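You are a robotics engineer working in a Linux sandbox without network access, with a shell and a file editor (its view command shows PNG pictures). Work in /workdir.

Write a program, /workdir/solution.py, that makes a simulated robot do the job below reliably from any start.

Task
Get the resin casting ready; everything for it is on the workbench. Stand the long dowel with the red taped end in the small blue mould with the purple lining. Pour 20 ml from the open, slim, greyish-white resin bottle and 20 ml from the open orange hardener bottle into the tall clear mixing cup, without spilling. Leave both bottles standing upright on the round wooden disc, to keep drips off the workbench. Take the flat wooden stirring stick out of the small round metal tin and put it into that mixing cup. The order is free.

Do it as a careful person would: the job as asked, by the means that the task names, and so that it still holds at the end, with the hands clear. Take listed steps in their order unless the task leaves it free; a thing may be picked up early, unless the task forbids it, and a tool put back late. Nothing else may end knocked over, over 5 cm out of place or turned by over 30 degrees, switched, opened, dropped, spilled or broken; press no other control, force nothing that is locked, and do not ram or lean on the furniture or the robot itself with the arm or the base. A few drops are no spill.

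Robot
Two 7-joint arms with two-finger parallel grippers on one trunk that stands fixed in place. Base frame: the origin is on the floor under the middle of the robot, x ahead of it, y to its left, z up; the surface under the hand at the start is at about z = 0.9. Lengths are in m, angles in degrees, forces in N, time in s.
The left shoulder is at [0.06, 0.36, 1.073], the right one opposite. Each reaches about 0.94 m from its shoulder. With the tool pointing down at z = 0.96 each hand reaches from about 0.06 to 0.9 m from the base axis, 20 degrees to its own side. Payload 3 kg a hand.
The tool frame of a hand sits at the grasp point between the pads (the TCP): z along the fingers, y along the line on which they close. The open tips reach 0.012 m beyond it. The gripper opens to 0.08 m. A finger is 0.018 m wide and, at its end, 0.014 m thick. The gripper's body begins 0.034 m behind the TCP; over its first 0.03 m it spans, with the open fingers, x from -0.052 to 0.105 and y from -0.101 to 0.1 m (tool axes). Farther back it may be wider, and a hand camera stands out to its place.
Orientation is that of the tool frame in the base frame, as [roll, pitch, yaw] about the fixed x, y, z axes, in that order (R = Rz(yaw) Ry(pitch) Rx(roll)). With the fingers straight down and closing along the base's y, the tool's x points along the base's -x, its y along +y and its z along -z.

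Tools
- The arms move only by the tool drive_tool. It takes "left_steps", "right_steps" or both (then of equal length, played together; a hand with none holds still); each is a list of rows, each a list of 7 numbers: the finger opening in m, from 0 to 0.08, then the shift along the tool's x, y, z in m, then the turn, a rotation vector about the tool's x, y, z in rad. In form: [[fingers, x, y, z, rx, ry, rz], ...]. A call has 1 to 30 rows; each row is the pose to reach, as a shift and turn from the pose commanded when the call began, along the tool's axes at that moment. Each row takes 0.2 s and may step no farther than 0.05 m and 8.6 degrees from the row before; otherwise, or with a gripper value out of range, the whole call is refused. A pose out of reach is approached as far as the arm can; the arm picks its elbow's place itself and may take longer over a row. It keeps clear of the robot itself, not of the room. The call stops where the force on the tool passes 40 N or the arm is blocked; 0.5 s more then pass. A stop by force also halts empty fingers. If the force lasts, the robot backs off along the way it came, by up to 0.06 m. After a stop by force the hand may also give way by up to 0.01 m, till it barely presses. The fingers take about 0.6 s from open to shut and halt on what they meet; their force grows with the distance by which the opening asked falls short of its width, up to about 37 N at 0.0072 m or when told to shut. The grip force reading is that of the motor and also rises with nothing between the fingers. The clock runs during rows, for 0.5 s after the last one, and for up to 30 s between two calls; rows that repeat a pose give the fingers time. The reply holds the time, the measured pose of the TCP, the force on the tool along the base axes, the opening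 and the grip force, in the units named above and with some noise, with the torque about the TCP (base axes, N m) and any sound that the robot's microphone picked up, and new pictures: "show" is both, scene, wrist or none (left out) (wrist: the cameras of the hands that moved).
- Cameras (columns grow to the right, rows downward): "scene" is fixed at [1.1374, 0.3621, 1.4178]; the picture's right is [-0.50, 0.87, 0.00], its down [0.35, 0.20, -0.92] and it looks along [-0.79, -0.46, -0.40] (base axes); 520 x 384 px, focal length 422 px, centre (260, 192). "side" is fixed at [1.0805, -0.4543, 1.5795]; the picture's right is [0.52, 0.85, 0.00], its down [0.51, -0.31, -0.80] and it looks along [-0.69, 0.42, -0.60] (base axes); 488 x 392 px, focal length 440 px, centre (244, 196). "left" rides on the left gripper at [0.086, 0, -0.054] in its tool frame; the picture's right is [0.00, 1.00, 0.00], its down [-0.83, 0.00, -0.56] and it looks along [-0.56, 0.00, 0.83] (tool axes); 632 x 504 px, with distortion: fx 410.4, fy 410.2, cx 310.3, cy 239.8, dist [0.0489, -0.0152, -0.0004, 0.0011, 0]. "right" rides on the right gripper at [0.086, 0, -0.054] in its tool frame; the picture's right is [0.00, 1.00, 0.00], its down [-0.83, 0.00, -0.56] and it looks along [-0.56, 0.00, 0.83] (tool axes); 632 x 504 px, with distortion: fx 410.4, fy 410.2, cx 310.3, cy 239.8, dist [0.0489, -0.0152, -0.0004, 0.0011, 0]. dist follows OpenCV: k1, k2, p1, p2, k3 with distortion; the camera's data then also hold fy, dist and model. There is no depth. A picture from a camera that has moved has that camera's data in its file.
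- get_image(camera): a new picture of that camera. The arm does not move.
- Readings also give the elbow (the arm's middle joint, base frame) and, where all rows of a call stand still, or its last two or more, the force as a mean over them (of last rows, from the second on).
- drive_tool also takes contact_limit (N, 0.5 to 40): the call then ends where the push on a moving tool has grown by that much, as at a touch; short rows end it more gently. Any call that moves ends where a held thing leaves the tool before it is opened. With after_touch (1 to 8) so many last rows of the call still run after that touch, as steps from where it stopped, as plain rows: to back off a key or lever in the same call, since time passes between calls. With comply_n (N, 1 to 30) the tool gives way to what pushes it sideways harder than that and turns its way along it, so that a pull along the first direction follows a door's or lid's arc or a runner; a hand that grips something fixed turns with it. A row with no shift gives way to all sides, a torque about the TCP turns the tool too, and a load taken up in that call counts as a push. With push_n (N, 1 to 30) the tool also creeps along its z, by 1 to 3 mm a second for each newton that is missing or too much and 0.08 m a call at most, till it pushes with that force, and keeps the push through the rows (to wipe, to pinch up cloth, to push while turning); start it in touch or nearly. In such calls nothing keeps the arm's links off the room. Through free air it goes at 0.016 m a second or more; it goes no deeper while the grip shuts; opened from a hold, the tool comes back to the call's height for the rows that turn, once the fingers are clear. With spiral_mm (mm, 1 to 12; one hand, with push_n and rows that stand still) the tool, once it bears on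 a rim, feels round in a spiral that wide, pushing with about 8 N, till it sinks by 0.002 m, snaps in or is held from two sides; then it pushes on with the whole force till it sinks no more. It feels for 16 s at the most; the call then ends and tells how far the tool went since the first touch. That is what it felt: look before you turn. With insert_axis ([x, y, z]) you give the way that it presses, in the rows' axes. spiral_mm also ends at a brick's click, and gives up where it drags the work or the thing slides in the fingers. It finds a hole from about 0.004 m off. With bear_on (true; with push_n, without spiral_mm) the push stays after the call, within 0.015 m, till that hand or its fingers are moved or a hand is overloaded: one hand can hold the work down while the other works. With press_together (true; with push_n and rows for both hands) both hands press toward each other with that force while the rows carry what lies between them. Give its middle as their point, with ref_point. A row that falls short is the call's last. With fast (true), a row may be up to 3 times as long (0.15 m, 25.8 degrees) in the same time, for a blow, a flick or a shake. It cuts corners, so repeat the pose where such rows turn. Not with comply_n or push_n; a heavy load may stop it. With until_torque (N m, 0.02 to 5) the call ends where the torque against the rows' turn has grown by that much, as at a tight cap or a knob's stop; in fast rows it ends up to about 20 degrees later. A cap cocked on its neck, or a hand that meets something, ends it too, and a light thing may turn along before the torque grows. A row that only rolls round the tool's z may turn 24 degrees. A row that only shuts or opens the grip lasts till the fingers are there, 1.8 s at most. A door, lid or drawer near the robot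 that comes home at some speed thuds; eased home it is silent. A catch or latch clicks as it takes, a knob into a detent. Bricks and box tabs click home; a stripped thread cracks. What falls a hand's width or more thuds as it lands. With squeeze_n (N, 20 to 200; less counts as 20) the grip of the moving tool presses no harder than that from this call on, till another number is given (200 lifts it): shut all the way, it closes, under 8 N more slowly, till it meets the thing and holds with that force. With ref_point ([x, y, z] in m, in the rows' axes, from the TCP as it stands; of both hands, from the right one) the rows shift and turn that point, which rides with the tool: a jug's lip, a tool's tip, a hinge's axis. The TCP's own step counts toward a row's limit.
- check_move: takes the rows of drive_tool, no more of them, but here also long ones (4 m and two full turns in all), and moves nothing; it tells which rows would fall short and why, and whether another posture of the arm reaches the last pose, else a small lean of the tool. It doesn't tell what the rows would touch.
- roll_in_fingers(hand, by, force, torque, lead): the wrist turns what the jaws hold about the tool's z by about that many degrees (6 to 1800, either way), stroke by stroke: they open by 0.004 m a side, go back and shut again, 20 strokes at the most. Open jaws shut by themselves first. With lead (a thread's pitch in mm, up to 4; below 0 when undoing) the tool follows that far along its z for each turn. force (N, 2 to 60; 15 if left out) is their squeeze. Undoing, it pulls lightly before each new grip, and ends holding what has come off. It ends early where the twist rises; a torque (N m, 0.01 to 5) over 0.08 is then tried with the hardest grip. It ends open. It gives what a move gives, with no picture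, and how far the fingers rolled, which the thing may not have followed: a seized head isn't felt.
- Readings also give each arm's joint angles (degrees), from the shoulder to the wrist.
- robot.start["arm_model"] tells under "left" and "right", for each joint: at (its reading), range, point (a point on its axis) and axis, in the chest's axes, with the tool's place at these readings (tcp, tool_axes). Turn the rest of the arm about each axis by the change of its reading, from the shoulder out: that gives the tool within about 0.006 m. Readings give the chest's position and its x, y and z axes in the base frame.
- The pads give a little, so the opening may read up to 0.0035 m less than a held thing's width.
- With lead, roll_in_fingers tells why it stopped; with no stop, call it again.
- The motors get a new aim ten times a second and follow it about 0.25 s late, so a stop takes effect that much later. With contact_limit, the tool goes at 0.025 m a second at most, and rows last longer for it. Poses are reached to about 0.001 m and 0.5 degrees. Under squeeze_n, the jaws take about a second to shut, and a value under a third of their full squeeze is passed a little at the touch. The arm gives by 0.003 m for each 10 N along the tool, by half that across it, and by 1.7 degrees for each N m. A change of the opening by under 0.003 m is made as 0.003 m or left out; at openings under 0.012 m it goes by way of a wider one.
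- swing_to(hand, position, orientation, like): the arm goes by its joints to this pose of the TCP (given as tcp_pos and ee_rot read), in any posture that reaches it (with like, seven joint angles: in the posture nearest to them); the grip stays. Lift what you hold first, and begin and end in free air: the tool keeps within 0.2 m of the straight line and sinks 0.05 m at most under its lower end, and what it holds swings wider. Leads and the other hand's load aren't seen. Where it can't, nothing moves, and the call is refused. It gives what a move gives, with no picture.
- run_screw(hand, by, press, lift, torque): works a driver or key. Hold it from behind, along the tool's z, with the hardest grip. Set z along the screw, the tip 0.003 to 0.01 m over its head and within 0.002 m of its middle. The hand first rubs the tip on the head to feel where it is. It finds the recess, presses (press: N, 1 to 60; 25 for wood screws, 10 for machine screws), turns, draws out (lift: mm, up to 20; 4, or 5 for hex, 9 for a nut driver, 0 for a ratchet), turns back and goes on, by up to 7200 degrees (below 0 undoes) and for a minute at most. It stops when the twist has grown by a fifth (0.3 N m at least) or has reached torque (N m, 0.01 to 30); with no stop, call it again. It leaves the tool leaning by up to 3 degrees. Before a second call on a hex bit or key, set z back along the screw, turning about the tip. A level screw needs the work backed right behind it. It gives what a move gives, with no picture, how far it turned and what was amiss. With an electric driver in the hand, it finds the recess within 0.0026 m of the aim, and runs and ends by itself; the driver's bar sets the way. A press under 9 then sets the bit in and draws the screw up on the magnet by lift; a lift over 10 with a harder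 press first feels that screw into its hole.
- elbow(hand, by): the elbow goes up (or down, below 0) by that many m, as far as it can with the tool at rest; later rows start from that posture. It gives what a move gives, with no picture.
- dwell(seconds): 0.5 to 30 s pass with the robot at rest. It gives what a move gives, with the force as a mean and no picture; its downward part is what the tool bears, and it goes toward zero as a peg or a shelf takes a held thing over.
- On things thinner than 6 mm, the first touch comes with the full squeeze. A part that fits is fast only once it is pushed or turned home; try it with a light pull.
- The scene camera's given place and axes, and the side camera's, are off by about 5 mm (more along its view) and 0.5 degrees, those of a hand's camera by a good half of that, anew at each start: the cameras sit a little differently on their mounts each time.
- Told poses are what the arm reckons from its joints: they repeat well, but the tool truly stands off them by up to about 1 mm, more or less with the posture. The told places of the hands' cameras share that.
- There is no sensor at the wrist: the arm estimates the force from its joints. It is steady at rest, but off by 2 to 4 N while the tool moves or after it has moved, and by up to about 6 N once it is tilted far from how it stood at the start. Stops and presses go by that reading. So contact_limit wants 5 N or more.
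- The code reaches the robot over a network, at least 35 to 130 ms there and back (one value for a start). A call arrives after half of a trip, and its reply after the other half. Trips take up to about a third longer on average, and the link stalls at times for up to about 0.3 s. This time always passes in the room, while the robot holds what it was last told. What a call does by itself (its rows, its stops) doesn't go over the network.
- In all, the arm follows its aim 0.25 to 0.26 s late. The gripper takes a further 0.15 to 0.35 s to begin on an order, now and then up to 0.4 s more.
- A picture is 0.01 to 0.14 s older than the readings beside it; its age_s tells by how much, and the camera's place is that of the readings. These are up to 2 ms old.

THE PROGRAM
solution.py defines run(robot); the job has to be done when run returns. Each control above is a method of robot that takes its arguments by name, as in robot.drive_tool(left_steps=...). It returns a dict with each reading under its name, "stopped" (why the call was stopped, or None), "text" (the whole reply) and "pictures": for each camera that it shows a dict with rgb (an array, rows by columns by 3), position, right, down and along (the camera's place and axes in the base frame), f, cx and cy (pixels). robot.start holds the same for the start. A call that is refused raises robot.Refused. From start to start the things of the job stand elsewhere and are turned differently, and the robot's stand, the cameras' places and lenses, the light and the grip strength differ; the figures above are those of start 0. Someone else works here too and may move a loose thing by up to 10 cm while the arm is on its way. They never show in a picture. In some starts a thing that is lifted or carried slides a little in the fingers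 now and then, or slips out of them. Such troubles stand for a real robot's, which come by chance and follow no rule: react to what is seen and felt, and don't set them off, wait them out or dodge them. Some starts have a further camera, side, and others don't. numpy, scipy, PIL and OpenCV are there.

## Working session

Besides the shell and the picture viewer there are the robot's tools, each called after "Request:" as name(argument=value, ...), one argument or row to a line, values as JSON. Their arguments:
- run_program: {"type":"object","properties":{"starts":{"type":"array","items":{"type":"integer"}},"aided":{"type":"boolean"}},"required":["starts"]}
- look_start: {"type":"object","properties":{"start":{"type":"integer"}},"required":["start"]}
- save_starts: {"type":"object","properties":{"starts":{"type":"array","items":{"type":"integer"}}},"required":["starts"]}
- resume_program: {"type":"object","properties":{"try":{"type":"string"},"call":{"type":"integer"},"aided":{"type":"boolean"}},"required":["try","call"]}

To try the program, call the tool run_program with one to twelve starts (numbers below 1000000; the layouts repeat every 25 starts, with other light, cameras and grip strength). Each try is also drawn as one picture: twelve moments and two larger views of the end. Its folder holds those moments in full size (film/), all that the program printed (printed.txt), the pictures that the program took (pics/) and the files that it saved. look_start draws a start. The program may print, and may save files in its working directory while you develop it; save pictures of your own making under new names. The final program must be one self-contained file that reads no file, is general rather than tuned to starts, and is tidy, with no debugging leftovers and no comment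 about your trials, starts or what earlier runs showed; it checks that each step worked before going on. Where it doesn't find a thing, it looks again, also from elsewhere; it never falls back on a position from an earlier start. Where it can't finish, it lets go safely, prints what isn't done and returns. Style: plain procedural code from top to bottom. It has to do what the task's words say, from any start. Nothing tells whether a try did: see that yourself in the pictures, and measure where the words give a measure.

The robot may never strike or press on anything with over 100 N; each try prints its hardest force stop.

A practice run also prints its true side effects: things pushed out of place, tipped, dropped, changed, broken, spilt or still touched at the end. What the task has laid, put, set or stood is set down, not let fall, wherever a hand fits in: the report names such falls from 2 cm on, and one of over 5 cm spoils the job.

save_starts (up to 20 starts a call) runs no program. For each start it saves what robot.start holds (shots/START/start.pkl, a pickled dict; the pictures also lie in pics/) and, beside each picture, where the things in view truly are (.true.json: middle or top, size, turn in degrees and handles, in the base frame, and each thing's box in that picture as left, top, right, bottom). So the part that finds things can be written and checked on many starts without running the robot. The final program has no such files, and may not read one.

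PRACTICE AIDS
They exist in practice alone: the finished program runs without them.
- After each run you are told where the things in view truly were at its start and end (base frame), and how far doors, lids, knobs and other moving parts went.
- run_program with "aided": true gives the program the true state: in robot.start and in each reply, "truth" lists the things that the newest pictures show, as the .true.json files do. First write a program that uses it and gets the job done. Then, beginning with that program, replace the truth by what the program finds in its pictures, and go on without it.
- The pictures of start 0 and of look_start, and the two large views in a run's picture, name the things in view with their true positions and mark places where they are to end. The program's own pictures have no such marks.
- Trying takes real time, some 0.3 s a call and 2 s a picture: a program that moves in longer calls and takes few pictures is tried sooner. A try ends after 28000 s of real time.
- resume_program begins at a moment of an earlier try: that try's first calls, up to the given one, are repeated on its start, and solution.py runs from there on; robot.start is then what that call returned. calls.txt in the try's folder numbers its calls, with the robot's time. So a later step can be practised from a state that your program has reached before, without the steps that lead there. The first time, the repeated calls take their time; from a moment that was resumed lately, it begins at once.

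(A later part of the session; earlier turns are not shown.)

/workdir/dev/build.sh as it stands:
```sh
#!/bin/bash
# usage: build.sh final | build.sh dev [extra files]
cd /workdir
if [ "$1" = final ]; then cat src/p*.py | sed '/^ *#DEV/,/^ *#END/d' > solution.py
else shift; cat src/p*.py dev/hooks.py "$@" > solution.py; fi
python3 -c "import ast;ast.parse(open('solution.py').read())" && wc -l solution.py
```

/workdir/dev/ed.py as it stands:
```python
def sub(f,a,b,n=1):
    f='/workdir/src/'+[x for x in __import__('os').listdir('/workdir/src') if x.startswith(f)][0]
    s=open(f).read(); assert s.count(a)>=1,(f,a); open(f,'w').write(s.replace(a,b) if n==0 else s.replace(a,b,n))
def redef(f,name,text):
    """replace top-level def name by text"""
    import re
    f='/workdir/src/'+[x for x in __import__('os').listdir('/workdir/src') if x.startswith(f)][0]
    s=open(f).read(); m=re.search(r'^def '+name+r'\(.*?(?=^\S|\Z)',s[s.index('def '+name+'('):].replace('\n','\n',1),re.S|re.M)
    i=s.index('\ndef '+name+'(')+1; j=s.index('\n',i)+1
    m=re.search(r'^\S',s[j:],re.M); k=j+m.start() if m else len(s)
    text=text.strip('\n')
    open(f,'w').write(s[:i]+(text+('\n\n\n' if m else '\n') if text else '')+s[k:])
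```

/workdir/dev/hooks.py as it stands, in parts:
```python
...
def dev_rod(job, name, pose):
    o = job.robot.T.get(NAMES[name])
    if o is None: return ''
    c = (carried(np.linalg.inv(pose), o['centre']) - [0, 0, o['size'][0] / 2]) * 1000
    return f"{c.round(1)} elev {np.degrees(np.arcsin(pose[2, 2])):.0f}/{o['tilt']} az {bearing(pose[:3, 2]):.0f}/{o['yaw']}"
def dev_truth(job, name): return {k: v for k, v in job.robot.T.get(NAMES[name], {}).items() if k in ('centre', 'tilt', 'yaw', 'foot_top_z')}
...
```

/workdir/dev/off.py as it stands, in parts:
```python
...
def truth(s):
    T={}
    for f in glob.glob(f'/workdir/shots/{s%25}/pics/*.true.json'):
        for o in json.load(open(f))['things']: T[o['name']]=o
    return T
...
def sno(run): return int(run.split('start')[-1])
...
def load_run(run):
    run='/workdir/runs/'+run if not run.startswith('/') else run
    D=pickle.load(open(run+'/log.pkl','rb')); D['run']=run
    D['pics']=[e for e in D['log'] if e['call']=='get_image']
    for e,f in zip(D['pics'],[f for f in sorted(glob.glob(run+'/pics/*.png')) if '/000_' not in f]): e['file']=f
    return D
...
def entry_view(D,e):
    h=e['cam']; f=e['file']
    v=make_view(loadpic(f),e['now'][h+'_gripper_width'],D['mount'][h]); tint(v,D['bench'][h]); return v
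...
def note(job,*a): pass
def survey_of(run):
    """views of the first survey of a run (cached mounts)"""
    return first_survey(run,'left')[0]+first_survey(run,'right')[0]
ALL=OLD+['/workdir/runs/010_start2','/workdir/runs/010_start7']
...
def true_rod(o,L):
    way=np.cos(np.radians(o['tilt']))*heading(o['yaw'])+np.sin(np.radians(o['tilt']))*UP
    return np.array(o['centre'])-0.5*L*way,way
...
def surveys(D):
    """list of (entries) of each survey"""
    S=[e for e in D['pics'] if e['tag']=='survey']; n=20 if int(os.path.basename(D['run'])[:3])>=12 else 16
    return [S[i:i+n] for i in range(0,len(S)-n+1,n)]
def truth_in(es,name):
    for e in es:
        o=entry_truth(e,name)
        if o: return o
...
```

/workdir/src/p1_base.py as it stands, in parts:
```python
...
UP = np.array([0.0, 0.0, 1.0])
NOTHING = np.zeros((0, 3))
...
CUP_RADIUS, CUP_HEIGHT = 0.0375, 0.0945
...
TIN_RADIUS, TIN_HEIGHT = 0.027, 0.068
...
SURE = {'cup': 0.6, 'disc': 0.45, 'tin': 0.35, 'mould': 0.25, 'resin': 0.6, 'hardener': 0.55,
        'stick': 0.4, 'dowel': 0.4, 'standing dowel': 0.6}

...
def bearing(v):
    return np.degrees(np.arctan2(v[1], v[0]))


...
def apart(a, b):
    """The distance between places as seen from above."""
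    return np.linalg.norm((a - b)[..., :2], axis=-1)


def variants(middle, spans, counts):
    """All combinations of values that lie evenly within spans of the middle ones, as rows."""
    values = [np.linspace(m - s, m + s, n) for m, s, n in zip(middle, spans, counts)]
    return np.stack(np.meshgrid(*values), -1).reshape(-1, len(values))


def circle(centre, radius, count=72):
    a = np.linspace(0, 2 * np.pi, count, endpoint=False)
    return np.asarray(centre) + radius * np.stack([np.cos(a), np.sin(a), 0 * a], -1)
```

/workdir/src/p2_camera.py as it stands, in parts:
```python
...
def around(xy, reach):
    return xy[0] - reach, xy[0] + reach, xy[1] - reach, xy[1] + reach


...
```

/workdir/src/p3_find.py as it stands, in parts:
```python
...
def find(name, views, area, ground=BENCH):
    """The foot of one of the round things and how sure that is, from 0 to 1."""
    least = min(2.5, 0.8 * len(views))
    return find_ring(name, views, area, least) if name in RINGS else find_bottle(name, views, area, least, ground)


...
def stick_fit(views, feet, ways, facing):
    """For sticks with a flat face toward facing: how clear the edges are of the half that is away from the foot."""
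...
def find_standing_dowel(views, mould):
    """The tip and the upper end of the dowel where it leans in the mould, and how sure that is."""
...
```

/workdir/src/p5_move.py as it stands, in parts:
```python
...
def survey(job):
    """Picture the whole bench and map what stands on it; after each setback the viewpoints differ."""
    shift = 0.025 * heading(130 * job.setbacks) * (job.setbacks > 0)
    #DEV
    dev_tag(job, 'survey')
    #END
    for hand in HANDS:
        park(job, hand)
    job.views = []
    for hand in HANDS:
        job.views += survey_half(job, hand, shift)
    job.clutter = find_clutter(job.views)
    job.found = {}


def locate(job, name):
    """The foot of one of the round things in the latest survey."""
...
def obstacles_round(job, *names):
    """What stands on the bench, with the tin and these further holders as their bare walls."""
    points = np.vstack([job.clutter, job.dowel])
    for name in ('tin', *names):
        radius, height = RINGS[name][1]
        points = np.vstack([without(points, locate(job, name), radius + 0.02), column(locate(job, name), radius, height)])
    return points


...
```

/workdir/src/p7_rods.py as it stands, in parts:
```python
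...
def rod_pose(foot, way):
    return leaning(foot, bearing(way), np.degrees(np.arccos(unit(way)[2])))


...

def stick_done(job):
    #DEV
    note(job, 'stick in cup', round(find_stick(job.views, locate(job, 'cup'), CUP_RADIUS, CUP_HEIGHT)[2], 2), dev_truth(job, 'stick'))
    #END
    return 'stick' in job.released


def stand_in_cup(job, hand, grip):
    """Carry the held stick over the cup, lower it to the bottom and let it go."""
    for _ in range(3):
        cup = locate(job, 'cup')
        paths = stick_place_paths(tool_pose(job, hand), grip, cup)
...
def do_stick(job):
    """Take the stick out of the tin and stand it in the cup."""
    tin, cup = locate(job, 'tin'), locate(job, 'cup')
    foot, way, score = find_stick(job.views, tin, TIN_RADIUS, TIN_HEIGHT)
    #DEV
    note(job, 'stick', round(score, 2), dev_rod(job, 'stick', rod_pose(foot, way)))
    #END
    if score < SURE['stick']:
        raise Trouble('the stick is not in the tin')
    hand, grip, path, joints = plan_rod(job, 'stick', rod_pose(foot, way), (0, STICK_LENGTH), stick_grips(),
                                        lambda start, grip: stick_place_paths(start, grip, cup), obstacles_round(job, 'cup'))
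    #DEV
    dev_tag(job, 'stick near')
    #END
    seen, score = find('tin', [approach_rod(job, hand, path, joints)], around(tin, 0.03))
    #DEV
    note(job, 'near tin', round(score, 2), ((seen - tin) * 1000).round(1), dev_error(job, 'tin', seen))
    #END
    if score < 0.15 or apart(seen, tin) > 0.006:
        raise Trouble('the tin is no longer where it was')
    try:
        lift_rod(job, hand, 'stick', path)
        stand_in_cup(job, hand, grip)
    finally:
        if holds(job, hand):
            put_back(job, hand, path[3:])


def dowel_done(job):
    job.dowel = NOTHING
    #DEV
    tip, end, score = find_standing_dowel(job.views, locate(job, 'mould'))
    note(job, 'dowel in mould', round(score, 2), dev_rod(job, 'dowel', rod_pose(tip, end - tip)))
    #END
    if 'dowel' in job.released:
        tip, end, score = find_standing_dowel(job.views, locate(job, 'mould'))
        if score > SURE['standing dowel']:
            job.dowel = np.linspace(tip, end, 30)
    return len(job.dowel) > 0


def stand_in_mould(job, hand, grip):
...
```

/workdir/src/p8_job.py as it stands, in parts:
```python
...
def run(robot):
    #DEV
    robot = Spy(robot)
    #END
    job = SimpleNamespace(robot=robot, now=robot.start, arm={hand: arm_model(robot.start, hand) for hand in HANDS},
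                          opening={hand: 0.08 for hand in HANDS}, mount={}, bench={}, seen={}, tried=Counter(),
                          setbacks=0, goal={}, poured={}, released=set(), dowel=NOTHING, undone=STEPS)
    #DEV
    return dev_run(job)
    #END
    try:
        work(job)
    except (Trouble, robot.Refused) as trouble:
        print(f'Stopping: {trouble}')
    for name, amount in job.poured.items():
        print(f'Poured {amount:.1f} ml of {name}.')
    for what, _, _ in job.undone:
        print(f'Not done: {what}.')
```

```bash
cd /workdir; cat > /tmp/e3.py <<'EOF'
exec(open('dev/ed.py').read())
redef('p3','find_stick','''
def find_stick(views, tin):
    """The foot and direction of the stick that leans on the tin's rim, and how sure that is."""
    best = np.array([180.0, 0.0, 68.0, TIN_RADIUS - 0.005])
    for spans, counts in (((180, 30, 18, 0), (91, 7, 10, 1)), ((4, 10, 6, 0.003), (9, 9, 9, 5))):
        tries = variants(best, spans, counts)
        on_rim, skew, slope = np.radians(np.minimum(tries[:, :3], [720, 90, 89])).T
        rests = tin + np.stack([np.cos(on_rim), np.sin(on_rim), 0 * slope], -1) * tries[:, 3:] + TIN_HEIGHT * UP
        ways = np.stack([np.cos(on_rim + skew) * np.cos(slope), np.sin(on_rim + skew) * np.cos(slope), np.sin(slope)], -1)
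        feet = rests - ways * (TIN_HEIGHT - 0.003) / ways[:, 2:]
        score = stick_fit(views, feet, ways, UP) * (apart(feet, tin) < TIN_RADIUS)
        k = np.argmax(score)
        best = tries[k]
    return feet[k], ways[k], float(score[k])
''')
sub('p7',"find_stick(job.views, tin, TIN_RADIUS, TIN_HEIGHT)","find_stick(job.views, tin)")
redef('p7','stick_done','''
def stick_done(job):
    """The stick was let go on the cup's bottom, and it no longer shows in the tin."""
    #DEV
    note(job, 'stick in tin', round(find_stick(job.views, locate(job, 'tin'))[2], 2), dev_truth(job, 'stick'))
    #END
    if 'stick' not in job.released or find_stick(job.views, locate(job, 'tin'))[2] > SURE['stick']:
        return False
    job.rods['stick'] = circle(locate(job, 'cup') + (CUP_HEIGHT + 0.012) * UP, CUP_RADIUS)
    return True
''')
redef('p7','dowel_done','''
def dowel_done(job):
    """The dowel was let go in the mould, and it shows standing there."""
    if 'dowel' not in job.released:
        return False
    tip, end, score = find_standing_dowel(job.views, locate(job, 'mould'))
    #DEV
    note(job, 'dowel in mould', round(score, 2), dev_rod(job, 'dowel', rod_pose(tip, end - tip)))
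    #END
    if score > SURE['standing dowel']:
        job.rods['dowel'] = np.linspace(tip, end, 30)
    return 'dowel' in job.rods
''')
sub('p5',"points = np.vstack([job.clutter, job.dowel])","points = np.vstack([job.clutter, *job.rods.values()])")
sub('p5',"    job.found = {}\n","    job.found, job.rods = {}, {}\n")
sub('p8',"released=set(), dowel=NOTHING, ","released=set(), ")
sub('p1',"'stick': 0.4,","'stick': 0.5,")
EOF
python3 /tmp/e3.py; cat > /tmp/d3.py <<'EOF'
exec(open('dev/off.py').read())
for run in ALL:
    V=survey_of(run); T=truth(sno(run))
    t=find('tin',V,around(T['stick tin']['centre'],0.02))[0]
    f,w,sc=find_stick(V,t); tf,tw=true_rod(T['stirring stick'],0.114); del V
    print(run[-10:],round(sc,2),'elev',round(np.degrees(np.arcsin(w[2]))),'az err',round(bearing(w)-bearing(tw)),'top err',((f+0.114*w-tf-0.114*tw)*1000).round(1))
for s in (26,27,28,30,31,32,36):
    D=load_run(f'012_start{s}'); S=surveys(D)
    for k in (2,3):
        es=S[k]; V=[entry_view(D,e) for e in es]
        t=find('tin',V,around(truth_in(es,'tin')['centre'],0.02))[0]
        f,w,sc=find_stick(V,t); del V
        tf,tw=true_rod(truth_in(es,'stick'),0.114)
        print(s,k,round(sc,2),*(['elev',round(np.degrees(np.arcsin(w[2]))),'az err',round(bearing(w)-bearing(tw)),'top err',((f+0.114*w-tf-0.114*tw)*1000).round(1)] if k==2 else []))
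EOF
python3 /tmp/d3.py
```

```text
007_start3 0.77 elev 61 az err 0 top err [-0.1  0.1 -2.1]
008_start1 0.84 elev 62 az err 2 top err [-0.3  1.6 -1.1]
008_start4 0.8 elev 58 az err -3 top err [ 1.5  2.3 -5.1]
008_start5 0.83 elev 58 az err -3 top err [ 1.5  0.3 -5.1]
008_start6 0.84 elev 62 az err 4 top err [-1.1  0.6 -1.1]
008_start8 0.83 elev 60 az err -6 top err [ 2.  -1.  -3.6]
008_start9 0.77 elev 58 az err 0 top err [ 0.5  3.  -5.1]
08_start10 0.81 elev 58 az err -4 top err [ 1.9  1.1 -5.1]
08_start11 0.75 elev 60 az err 0 top err [ 0.6  2.2 -3.6]
08_start13 0.81 elev 58 az err -3 top err [ 1.5  2.3 -5.1]
08_start14 0.82 elev 58 az err -3 top err [ 1.5  1.3 -5.1]
010_start2 0.71 elev 58 az err -4 top err [ 1.   1.7 -5.1]
010_start7 0.76 elev 60 az err 3 top err [-0.9  3.4 -3.6]
26 2 0.77 elev 60 az err 4 top err [-0.4  1.8 -2.6]
26 3 0.28
27 2 0.74 elev 60 az err -2 top err [ 2.2 -0.3 -2.6]
27 3 0.23
28 2 0.75 elev 60 az err -2 top err [ 0.8  0.3 -3.6]
28 3 0.24
30 2 0.74 elev 60 az err 4 top err [-0.4  2.  -3.6]
30 3 0.26
31 2 0.77 elev 62 az err 2 top err [-1.3  1.6 -1.1]
31 3 0.26
32 2 0.72 elev 63 az err 8 top err [-0.8  0.9 -0.7]
32 3 0.24
36 2 0.74 elev 61 az err -1 top err [ 1.1  1.2 -2.1]
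36 3 0.24
```

```bash
cd /workdir; dev/build.sh dev
```

```text
1712 solution.py
```

Request:
run_program(
  starts=[37,38,39,50,54,58,59,60],
  aided=true,
)

```text
start 37: the program ran to its end; ended at 785 s after 459 calls; force stops 0; side effects: none; picture: runs/013_start37/film.png
truly, at the start (base frame, m): taped dowel middle [0.362, 0.232, 0.903], turned -7.0 degrees; silicone mould middle [0.398, 0.053, 0.931], turned 90.0 degrees; resin bottle middle [0.59, -0.229, 0.96], turned 179.0 degrees; mixing cup middle [0.635, -0.078, 0.947], turned 28.0 degrees; round table top middle [0.394, -0.39, 0.909], turned -89.0 degrees; hardener bottle middle [0.799, -0.223, 0.96], turned -50.0 degrees; stirring stick middle [0.571, 0.181, 0.954], turned 85.0 degrees; resin box lid middle [0.424, 0.329, 1.042], turned to 36.5 degrees (shut 0.0, open 170.0); putty plug middle [0.771, 0.095, 1.007], turned 90.0 degrees; stick tin middle [0.56, 0.17, 0.934], turned 90.0 degrees; measuring cup middle [0.569, 0.082, 0.916], turned -120.0 degrees; putty scrap middle [0.636, -0.244, 0.901], turned 62.0 degrees; resin box middle [0.423, 0.329, 0.963], turned 60.0 degrees; vase middle [0.771, 0.095, 0.96], turned 90.0 degrees; bottle cap middle [0.7, -0.35, 0.908], turned 90.0 degrees; measuring cup middle [0.575, 0.014, 0.916], turned 110.0 degrees
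truly, at the end (base frame, m): taped dowel middle [0.335, 0.071, 1.012], turned -14.0 degrees; silicone mould middle [0.399, 0.053, 0.931], turned 90.0 degrees; resin bottle middle [0.355, -0.367, 0.978], turned -107.0 degrees; mixing cup middle [0.635, -0.078, 0.947], turned 28.0 degrees; round table top middle [0.394, -0.39, 0.909], turned -89.0 degrees; hardener bottle middle [0.442, -0.378, 0.978], turned 116.0 degrees; stirring stick middle [0.629, -0.079, 0.955], turned -175.0 degrees; resin box lid middle [0.424, 0.329, 1.042], turned to 36.5 degrees (shut 0.0, open 170.0); sheathing tape middle [0.43, -0.65, 0.93], turned 90.0 degrees; paint stand middle [0.409, 0.586, 0.925], turned 24.0 degrees; tape scrap middle [0.355, 0.571, 0.911], turned 26.0 degrees; paint stand middle [0.378, 0.67, 0.924], turned 102.0 degrees; paint stand middle [0.259, 0.638, 0.925], turned 82.0 degrees; resin box middle [0.423, 0.329, 0.963], turned 60.0 degrees
truly, parts that move: resin box lid turns from 0 (shut) to 170 (open) degrees: 36.5 at the start, 36.5 to 36.5 on the way, 36.5 at the end
clock 784.6 calls 459 real 2119 {'resin': 21.9, 'hardener': 19.6} undone []

start 38: the program ran to its end; ended at 789 s after 466 calls; force stops 0; side effects: none; picture: runs/013_start38/film.png
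truly, at the start (base frame, m): taped dowel middle [0.327, 0.476, 0.903], turned -4.0 degrees; silicone mould middle [0.398, 0.103, 0.931], turned 90.0 degrees; resin bottle middle [0.465, -0.177, 0.96], turned -128.0 degrees; mixing cup middle [0.737, -0.038, 0.947], turned -70.0 degrees; round table top middle [0.386, -0.384, 0.909], turned -122.0 degrees; hardener bottle middle [0.62, -0.269, 0.96], turned -35.0 degrees; stirring stick middle [0.571, 0.231, 0.954], turned 85.0 degrees; resin box lid middle [0.424, 0.379, 1.042], turned to 36.5 degrees (shut 0.0, open 170.0); stick tin middle [0.56, 0.22, 0.934], turned 90.0 degrees; resin box middle [0.423, 0.379, 0.963], turned 60.0 degrees; crumpled cling film middle [0.398, 0.098, 0.918]; plywood offcut middle [0.415, 0.141, 0.906], turned 94.0 degrees; measuring cup middle [0.569, 0.132, 0.916], turned -120.0 degrees; measuring cup middle [0.575, 0.064, 0.916], turned 110.0 degrees; putty plug middle [0.771, 0.145, 1.007], turned 90.0 degrees
truly, at the end (base frame, m): taped dowel middle [0.335, 0.087, 1.01], turned 15.0 degrees; silicone mould middle [0.399, 0.104, 0.931], turned 91.0 degrees; resin bottle middle [0.34, -0.372, 0.978], turned -83.0 degrees; mixing cup middle [0.737, -0.038, 0.947], turned -70.0 degrees; round table top middle [0.386, -0.384, 0.909], turned -123.0 degrees; hardener bottle middle [0.435, -0.383, 0.978], turned 39.0 degrees; stirring stick middle [0.731, -0.037, 0.955], turned -180.0 degrees; resin box lid middle [0.424, 0.379, 1.042], turned to 36.5 degrees (shut 0.0, open 170.0); sheathing tape middle [0.43, -0.6, 0.93], turned 90.0 degrees; resin box middle [0.423, 0.379, 0.963], turned 60.0 degrees; tape scrap middle [0.355, 0.621, 0.911], turned 26.0 degrees; paint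 stand middle [0.409, 0.636, 0.925], turned 24.0 degrees; paint stand middle [0.259, 0.688, 0.925], turned 82.0 degrees
truly, parts that move: resin box lid turns from 0 (shut) to 170 (open) degrees: 36.5 at the start, 36.5 to 36.5 on the way, 36.5 at the end
clock 788.7 calls 466 real 2125 {'resin': 19.6, 'hardener': 19.9} undone []

start 39: the program ran to its end; ended at 779 s after 466 calls; force stops 0; side effects: none; picture: runs/013_start39/film.png
truly, at the start (base frame, m): taped dowel middle [0.443, 0.496, 0.903], turned -160.0 degrees; silicone mould middle [0.398, 0.103, 0.931], turned 90.0 degrees; resin bottle middle [0.53, -0.015, 0.96], turned 177.0 degrees; mixing cup middle [0.663, -0.102, 0.947], turned -64.0 degrees; round table top middle [0.362, -0.366, 0.909], turned -42.0 degrees; hardener bottle middle [0.682, 0.037, 0.96], turned 162.0 degrees; stirring stick middle [0.571, 0.231, 0.954], turned 85.0 degrees; putty plug middle [0.771, 0.145, 1.007], turned 90.0 degrees; resin box lid middle [0.424, 0.379, 1.042], turned to 36.5 degrees (shut 0.0, open 170.0); stick tin middle [0.56, 0.22, 0.934], turned 90.0 degrees; vase middle [0.771, 0.145, 0.96], turned 90.0 degrees; measuring cup middle [0.569, 0.132, 0.916], turned -120.0 degrees; measuring cup middle [0.575, 0.064, 0.916], turned 110.0 degrees; resin box middle [0.423, 0.379, 0.963], turned 60.0 degrees; putty scrap middle [0.636, -0.194, 0.901], turned 62.0 degrees; plywood offcut middle [0.415, 0.141, 0.906], turned 94.0 degrees
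truly, at the end (base frame, m): taped dowel middle [0.344, 0.073, 1.011], turned 30.0 degrees; silicone mould middle [0.402, 0.105, 0.931], turned 91.0 degrees; resin bottle middle [0.318, -0.377, 0.978], turned -33.0 degrees; mixing cup middle [0.663, -0.102, 0.947], turned -64.0 degrees; round table top middle [0.362, -0.366, 0.909], turned -42.0 degrees; hardener bottle middle [0.406, -0.342, 0.978], turned -79.0 degrees; stirring stick middle [0.652, -0.101, 0.957], turned 180.0 degrees; resin box lid middle [0.424, 0.379, 1.042], turned to 36.5 degrees (shut 0.0, open 170.0); sheathing tape middle [0.43, -0.6, 0.93], turned 90.0 degrees; resin box middle [0.423, 0.379, 0.963], turned 60.0 degrees; tape scrap middle [0.355, 0.621, 0.911], turned 26.0 degrees; paint stand middle [0.409, 0.636, 0.925], turned 24.0 degrees; paint stand middle [0.259, 0.688, 0.925], turned 82.0 degrees
truly, parts that move: resin box lid turns from 0 (shut) to 170 (open) degrees: 36.5 at the start, 36.5 to 36.5 on the way, 36.5 at the end
clock 778.9 calls 466 real 1973 {'resin': 19.6, 'hardener': 19.9} undone []

start 50: the program ran to its end; ended at 861 s after 544 calls; force stops 0; side effects: none; picture: runs/013_start50/film.png
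truly, at the start (base frame, m): taped dowel middle [0.362, 0.282, 0.903], turned -7.0 degrees; silicone mould middle [0.398, 0.103, 0.931], turned 90.0 degrees; resin bottle middle [0.436, -0.185, 0.96], turned 2.0 degrees; mixing cup middle [0.623, -0.085, 0.947], turned 90.0 degrees; round table top middle [0.4, -0.337, 0.909], turned -4.0 degrees; hardener bottle middle [0.629, -0.399, 0.96], turned -150.0 degrees; stirring stick middle [0.571, 0.231, 0.954], turned 85.0 degrees; resin box lid middle [0.424, 0.379, 1.042], turned to 36.5 degrees (shut 0.0, open 170.0); stick tin middle [0.56, 0.22, 0.934], turned 90.0 degrees; crumpled cling film middle [0.398, 0.098, 0.918]; plywood offcut middle [0.415, 0.141, 0.906], turned 94.0 degrees; measuring cup middle [0.569, 0.132, 0.916], turned -120.0 degrees; resin box middle [0.423, 0.379, 0.963], turned 60.0 degrees; measuring cup middle [0.575, 0.064, 0.916], turned 110.0 degrees; putty scrap middle [0.636, -0.194, 0.901], turned 62.0 degrees; putty plug middle [0.771, 0.145, 1.007], turned 90.0 degrees
truly, at the end (base frame, m): taped dowel middle [0.354, 0.147, 1.011], turned -45.0 degrees; silicone mould middle [0.4, 0.101, 0.931], turned 91.0 degrees; resin bottle middle [0.347, -0.325, 0.978], turned 87.0 degrees; mixing cup middle [0.623, -0.085, 0.947], turned 90.0 degrees; round table top middle [0.4, -0.337, 0.909], turned -4.0 degrees; hardener bottle middle [0.443, -0.317, 0.978], turned 76.0 degrees; stirring stick middle [0.615, -0.088, 0.956], turned 180.0 degrees; resin box lid middle [0.424, 0.379, 1.042], turned to 36.5 degrees (shut 0.0, open 170.0); sheathing tape middle [0.43, -0.6, 0.93], turned 90.0 degrees; resin box middle [0.423, 0.379, 0.963], turned 60.0 degrees; tape scrap middle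 [0.355, 0.621, 0.911], turned 26.0 degrees; paint stand middle [0.409, 0.636, 0.925], turned 24.0 degrees; paint stand middle [0.259, 0.688, 0.925], turned 82.0 degrees
truly, parts that move: resin box lid turns from 0 (shut) to 170 (open) degrees: 36.5 at the start, 36.5 to 36.5 on the way, 36.5 at the end
Setback in pouring 20 ml of hardener and standing its bottle on the disc: the right arm stopped: stopped in row 6 (right hand): the held thing left the tool; the commanded pose is now the measured one
clock 860.9 calls 544 real 2256 {'resin': 24.1, 'hardener': 22.1} undone []

start 54: the program ran to its end; ended at 908 s after 546 calls; force stops 0; side effects: none; picture: runs/013_start54/film.png
truly, at the start (base frame, m): taped dowel middle [0.556, 0.29, 0.903], turned 179.0 degrees; silicone mould middle [0.397, 0.104, 0.931], turned 90.0 degrees; resin bottle middle [0.396, -0.176, 0.96], turned -65.0 degrees; mixing cup middle [0.687, -0.055, 0.947], turned 74.0 degrees; round table top middle [0.382, -0.347, 0.909], turned -176.0 degrees; hardener bottle middle [0.782, -0.134, 0.96], turned -72.0 degrees; stirring stick middle [0.571, 0.231, 0.954], turned 85.0 degrees; resin box lid middle [0.424, 0.379, 1.042], turned to 36.5 degrees (shut 0.0, open 170.0); putty scrap middle [0.636, -0.194, 0.901], turned 62.0 degrees; stick tin middle [0.56, 0.22, 0.934], turned 90.0 degrees; measuring cup middle [0.568, 0.132, 0.916], turned -120.0 degrees; putty plug middle [0.77, 0.145, 1.007], turned 90.0 degrees; crumpled cling film middle [0.398, 0.099, 0.918]; measuring cup middle [0.574, 0.064, 0.916], turned 110.0 degrees; plywood offcut middle [0.414, 0.141, 0.906], turned 94.0 degrees; bottle cap middle [0.7, -0.3, 0.908], turned 90.0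 degrees
truly, at the end (base frame, m): taped dowel middle [0.335, 0.121, 1.011], turned -15.0 degrees; silicone mould middle [0.4, 0.104, 0.931], turned 91.0 degrees; resin bottle middle [0.333, -0.347, 0.978], turned -65.0 degrees; mixing cup middle [0.687, -0.055, 0.947], turned 74.0 degrees; round table top middle [0.382, -0.347, 0.909], turned -176.0 degrees; hardener bottle middle [0.431, -0.336, 0.978], turned 21.0 degrees; stirring stick middle [0.681, -0.053, 0.955], turned 179.0 degrees; resin box lid middle [0.424, 0.379, 1.042], turned to 36.5 degrees (shut 0.0, open 170.0); sheathing tape middle [0.43, -0.6, 0.93], turned 90.0 degrees; resin box middle [0.423, 0.38, 0.963], turned 60.0 degrees; tape scrap middle [0.355, 0.621, 0.911], turned 26.0 degrees; paint stand middle [0.409, 0.636, 0.925], turned 24.0 degrees; paint stand middle [0.259, 0.688, 0.925], turned 82.0 degrees
truly, parts that move: resin box lid turns from 0 (shut) to 170 (open) degrees: 36.5 at the start, 36.5 to 36.5 on the way, 36.5 at the end
Setback in standing the dowel in the mould: there is no clear way to look at the mould
clock 908.3 calls 546 real 2451 {'resin': 19.9, 'hardener': 19.6} undone []

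start 58: the program ran to its end; ended at 748 s after 458 calls; force stops 0; side effects: none; picture: runs/013_start58/film.png
truly, at the start (base frame, m): taped dowel middle [0.412, 0.282, 0.903], turned -7.0 degrees; silicone mould middle [0.448, 0.103, 0.931], turned 90.0 degrees; resin bottle middle [0.672, -0.254, 0.96], turned 173.0 degrees; mixing cup middle [0.615, -0.093, 0.947], turned 80.0 degrees; round table top middle [0.476, -0.361, 0.909], turned 135.0 degrees; hardener bottle middle [0.682, -0.369, 0.96], turned 70.0 degrees; stirring stick middle [0.621, 0.231, 0.954], turned 85.0 degrees; resin box lid middle [0.474, 0.379, 1.042], turned to 36.5 degrees (shut 0.0, open 170.0); stick tin middle [0.61, 0.22, 0.934], turned 90.0 degrees; measuring cup middle [0.619, 0.132, 0.916], turned -120.0 degrees; putty plug middle [0.82, 0.145, 1.007], turned 90.0 degrees; resin box middle [0.473, 0.379, 0.963], turned 60.0 degrees; crumpled cling film middle [0.448, 0.098, 0.918]; plywood offcut middle [0.465, 0.141, 0.906], turned 94.0 degrees; putty scrap middle [0.686, -0.194, 0.901], turned 62.0 degrees; measuring cup middle [0.625, 0.064, 0.916], turned 110.0 degrees
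truly, at the end (base frame, m): taped dowel middle [0.4, 0.15, 1.011], turned -45.0 degrees; silicone mould middle [0.448, 0.103, 0.931], turned 90.0 degrees; resin bottle middle [0.434, -0.338, 0.978], turned -97.0 degrees; mixing cup middle [0.615, -0.093, 0.947], turned 80.0 degrees; round table top middle [0.476, -0.361, 0.909], turned 135.0 degrees; hardener bottle middle [0.5, -0.404, 0.978], turned -124.0 degrees; stirring stick middle [0.604, -0.094, 0.957], turned -179.0 degrees; resin box lid middle [0.474, 0.379, 1.042], turned to 36.5 degrees (shut 0.0, open 170.0); sheathing tape middle [0.48, -0.6, 0.93], turned 90.0 degrees; resin box middle [0.473, 0.379, 0.963], turned 60.0 degrees; tape scrap middle [0.405, 0.621, 0.911], turned 26.0 degrees; paint stand middle [0.459, 0.636, 0.925], turned 24.0 degrees; paint stand middle [0.309, 0.688, 0.925], turned 82.0 degrees
truly, parts that move: resin box lid turns from 0 (shut) to 170 (open) degrees: 36.5 at the start, 36.5 to 36.5 on the way, 36.5 at the end
clock 747.8 calls 458 real 2032 {'resin': 19.9, 'hardener': 20.1} undone []

start 59: the program ran to its end; ended at 1106 s after 644 calls; force stops 0; side effects: none; picture: runs/013_start59/film.png
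truly, at the start (base frame, m): taped dowel middle [0.399, 0.25, 0.903], turned -176.0 degrees; silicone mould middle [0.398, 0.053, 0.931], turned 90.0 degrees; resin bottle middle [0.51, -0.32, 0.96], turned 179.0 degrees; mixing cup middle [0.74, -0.106, 0.947], turned 99.0 degrees; round table top middle [0.33, -0.378, 0.909], turned 2.0 degrees; hardener bottle middle [0.498, -0.07, 0.96], turned -125.0 degrees; stirring stick middle [0.571, 0.181, 0.954], turned 85.0 degrees; resin box lid middle [0.424, 0.329, 1.042], turned to 36.5 degrees (shut 0.0, open 170.0); stick tin middle [0.56, 0.17, 0.934], turned 90.0 degrees; crumpled cling film middle [0.398, 0.048, 0.918]; measuring cup middle [0.569, 0.082, 0.916], turned -120.0 degrees; plywood offcut middle [0.415, 0.091, 0.906], turned 94.0 degrees; measuring cup middle [0.575, 0.014, 0.916], turned 110.0 degrees; putty plug middle [0.771, 0.095, 1.007], turned 90.0 degrees; resin box middle [0.423, 0.329, 0.963], turned 60.0 degrees; wood splint middle [0.343, -0.016, 0.902], turned 94.0 degrees
truly, at the end (base frame, m): taped dowel middle [0.415, 0.116, 1.011], turned -106.0 degrees; silicone mould middle [0.397, 0.052, 0.931], turned 90.0 degrees; resin bottle middle [0.288, -0.366, 0.978], turned -91.0 degrees; mixing cup middle [0.74, -0.106, 0.947], turned 99.0 degrees; round table top middle [0.33, -0.378, 0.909], turned 2.0 degrees; hardener bottle middle [0.378, -0.39, 0.978], turned -94.0 degrees; stirring stick middle [0.736, -0.101, 0.955], turned 138.0 degrees; resin box lid middle [0.424, 0.329, 1.042], turned to 36.5 degrees (shut 0.0, open 170.0); sheathing tape middle [0.43, -0.65, 0.93], turned 90.0 degrees; paint stand middle [0.409, 0.586, 0.925], turned 24.0 degrees; tape scrap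 middle [0.355, 0.571, 0.911], turned 26.0 degrees; paint stand middle [0.378, 0.67, 0.924], turned 102.0 degrees; paint stand middle [0.259, 0.638, 0.925], turned 82.0 degrees; resin box middle [0.423, 0.329, 0.963], turned 60.0 degrees
truly, parts that move: resin box lid turns from 0 (shut) to 170 (open) degrees: 36.5 at the start, 36.5 to 36.5 on the way, 36.5 at the end
Setback in standing the dowel in the mould: the right arm stopped: stopped (right hand): the arm was blocked; the commanded pose is now the measured one
clock 1105.5 calls 644 real 2916 {'resin': 20.6, 'hardener': 20.1} undone []

start 60: the program ran to its end; ended at 818 s after 495 calls; force stops 0; side effects: none; picture: runs/013_start60/film.png
truly, at the start (base frame, m): taped dowel middle [0.383, 0.31, 0.903], turned 2.0 degrees; silicone mould middle [0.397, 0.104, 0.931], turned 90.0 degrees; resin bottle middle [0.528, -0.356, 0.96], turned -69.0 degrees; mixing cup middle [0.513, -0.078, 0.947], turned 21.0 degrees; round table top middle [0.324, -0.397, 0.909], turned -86.0 degrees; hardener bottle middle [0.667, -0.018, 0.96], turned 160.0 degrees; stirring stick middle [0.571, 0.231, 0.954], turned 85.0 degrees; resin box lid middle [0.424, 0.379, 1.042], turned to 36.5 degrees (shut 0.0, open 170.0); stick tin middle [0.56, 0.22, 0.934], turned 90.0 degrees; crumpled cling film middle [0.398, 0.099, 0.918]; plywood offcut middle [0.414, 0.141, 0.906], turned 94.0 degrees; measuring cup middle [0.568, 0.132, 0.916], turned -120.0 degrees; resin box middle [0.423, 0.38, 0.963], turned 60.0 degrees; measuring cup middle [0.574, 0.064, 0.916], turned 110.0 degrees; putty scrap middle [0.636, -0.194, 0.901], turned 62.0 degrees; putty plug middle [0.77, 0.145, 1.007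], turned 90.0 degrees
truly, at the end (base frame, m): taped dowel middle [0.337, 0.104, 1.011], turned 0.0 degrees; silicone mould middle [0.403, 0.104, 0.931], turned 91.0 degrees; resin bottle middle [0.28, -0.384, 0.978], turned -68.0 degrees; mixing cup middle [0.518, -0.076, 0.947], turned 18.0 degrees; round table top middle [0.324, -0.397, 0.909], turned -86.0 degrees; hardener bottle middle [0.371, -0.385, 0.978], turned -156.0 degrees; stirring stick middle [0.512, -0.078, 0.955], turned -163.0 degrees; resin box lid middle [0.424, 0.379, 1.042], turned to 36.5 degrees (shut 0.0, open 170.0); sheathing tape middle [0.43, -0.6, 0.93], turned 90.0 degrees; resin box middle [0.423, 0.38, 0.963], turned 60.0 degrees; tape scrap middle [0.355, 0.621, 0.911], turned 26.0 degrees; paint stand middle [0.409, 0.636, 0.925], turned 24.0 degrees
truly, parts that move: resin box lid turns from 0 (shut) to 170 (open) degrees: 36.5 at the start, 36.5 to 36.5 on the way, 36.5 at the end
clock 818.4 calls 495 real 2381 {'resin': 21.4, 'hardener': 20.9} undone []
```

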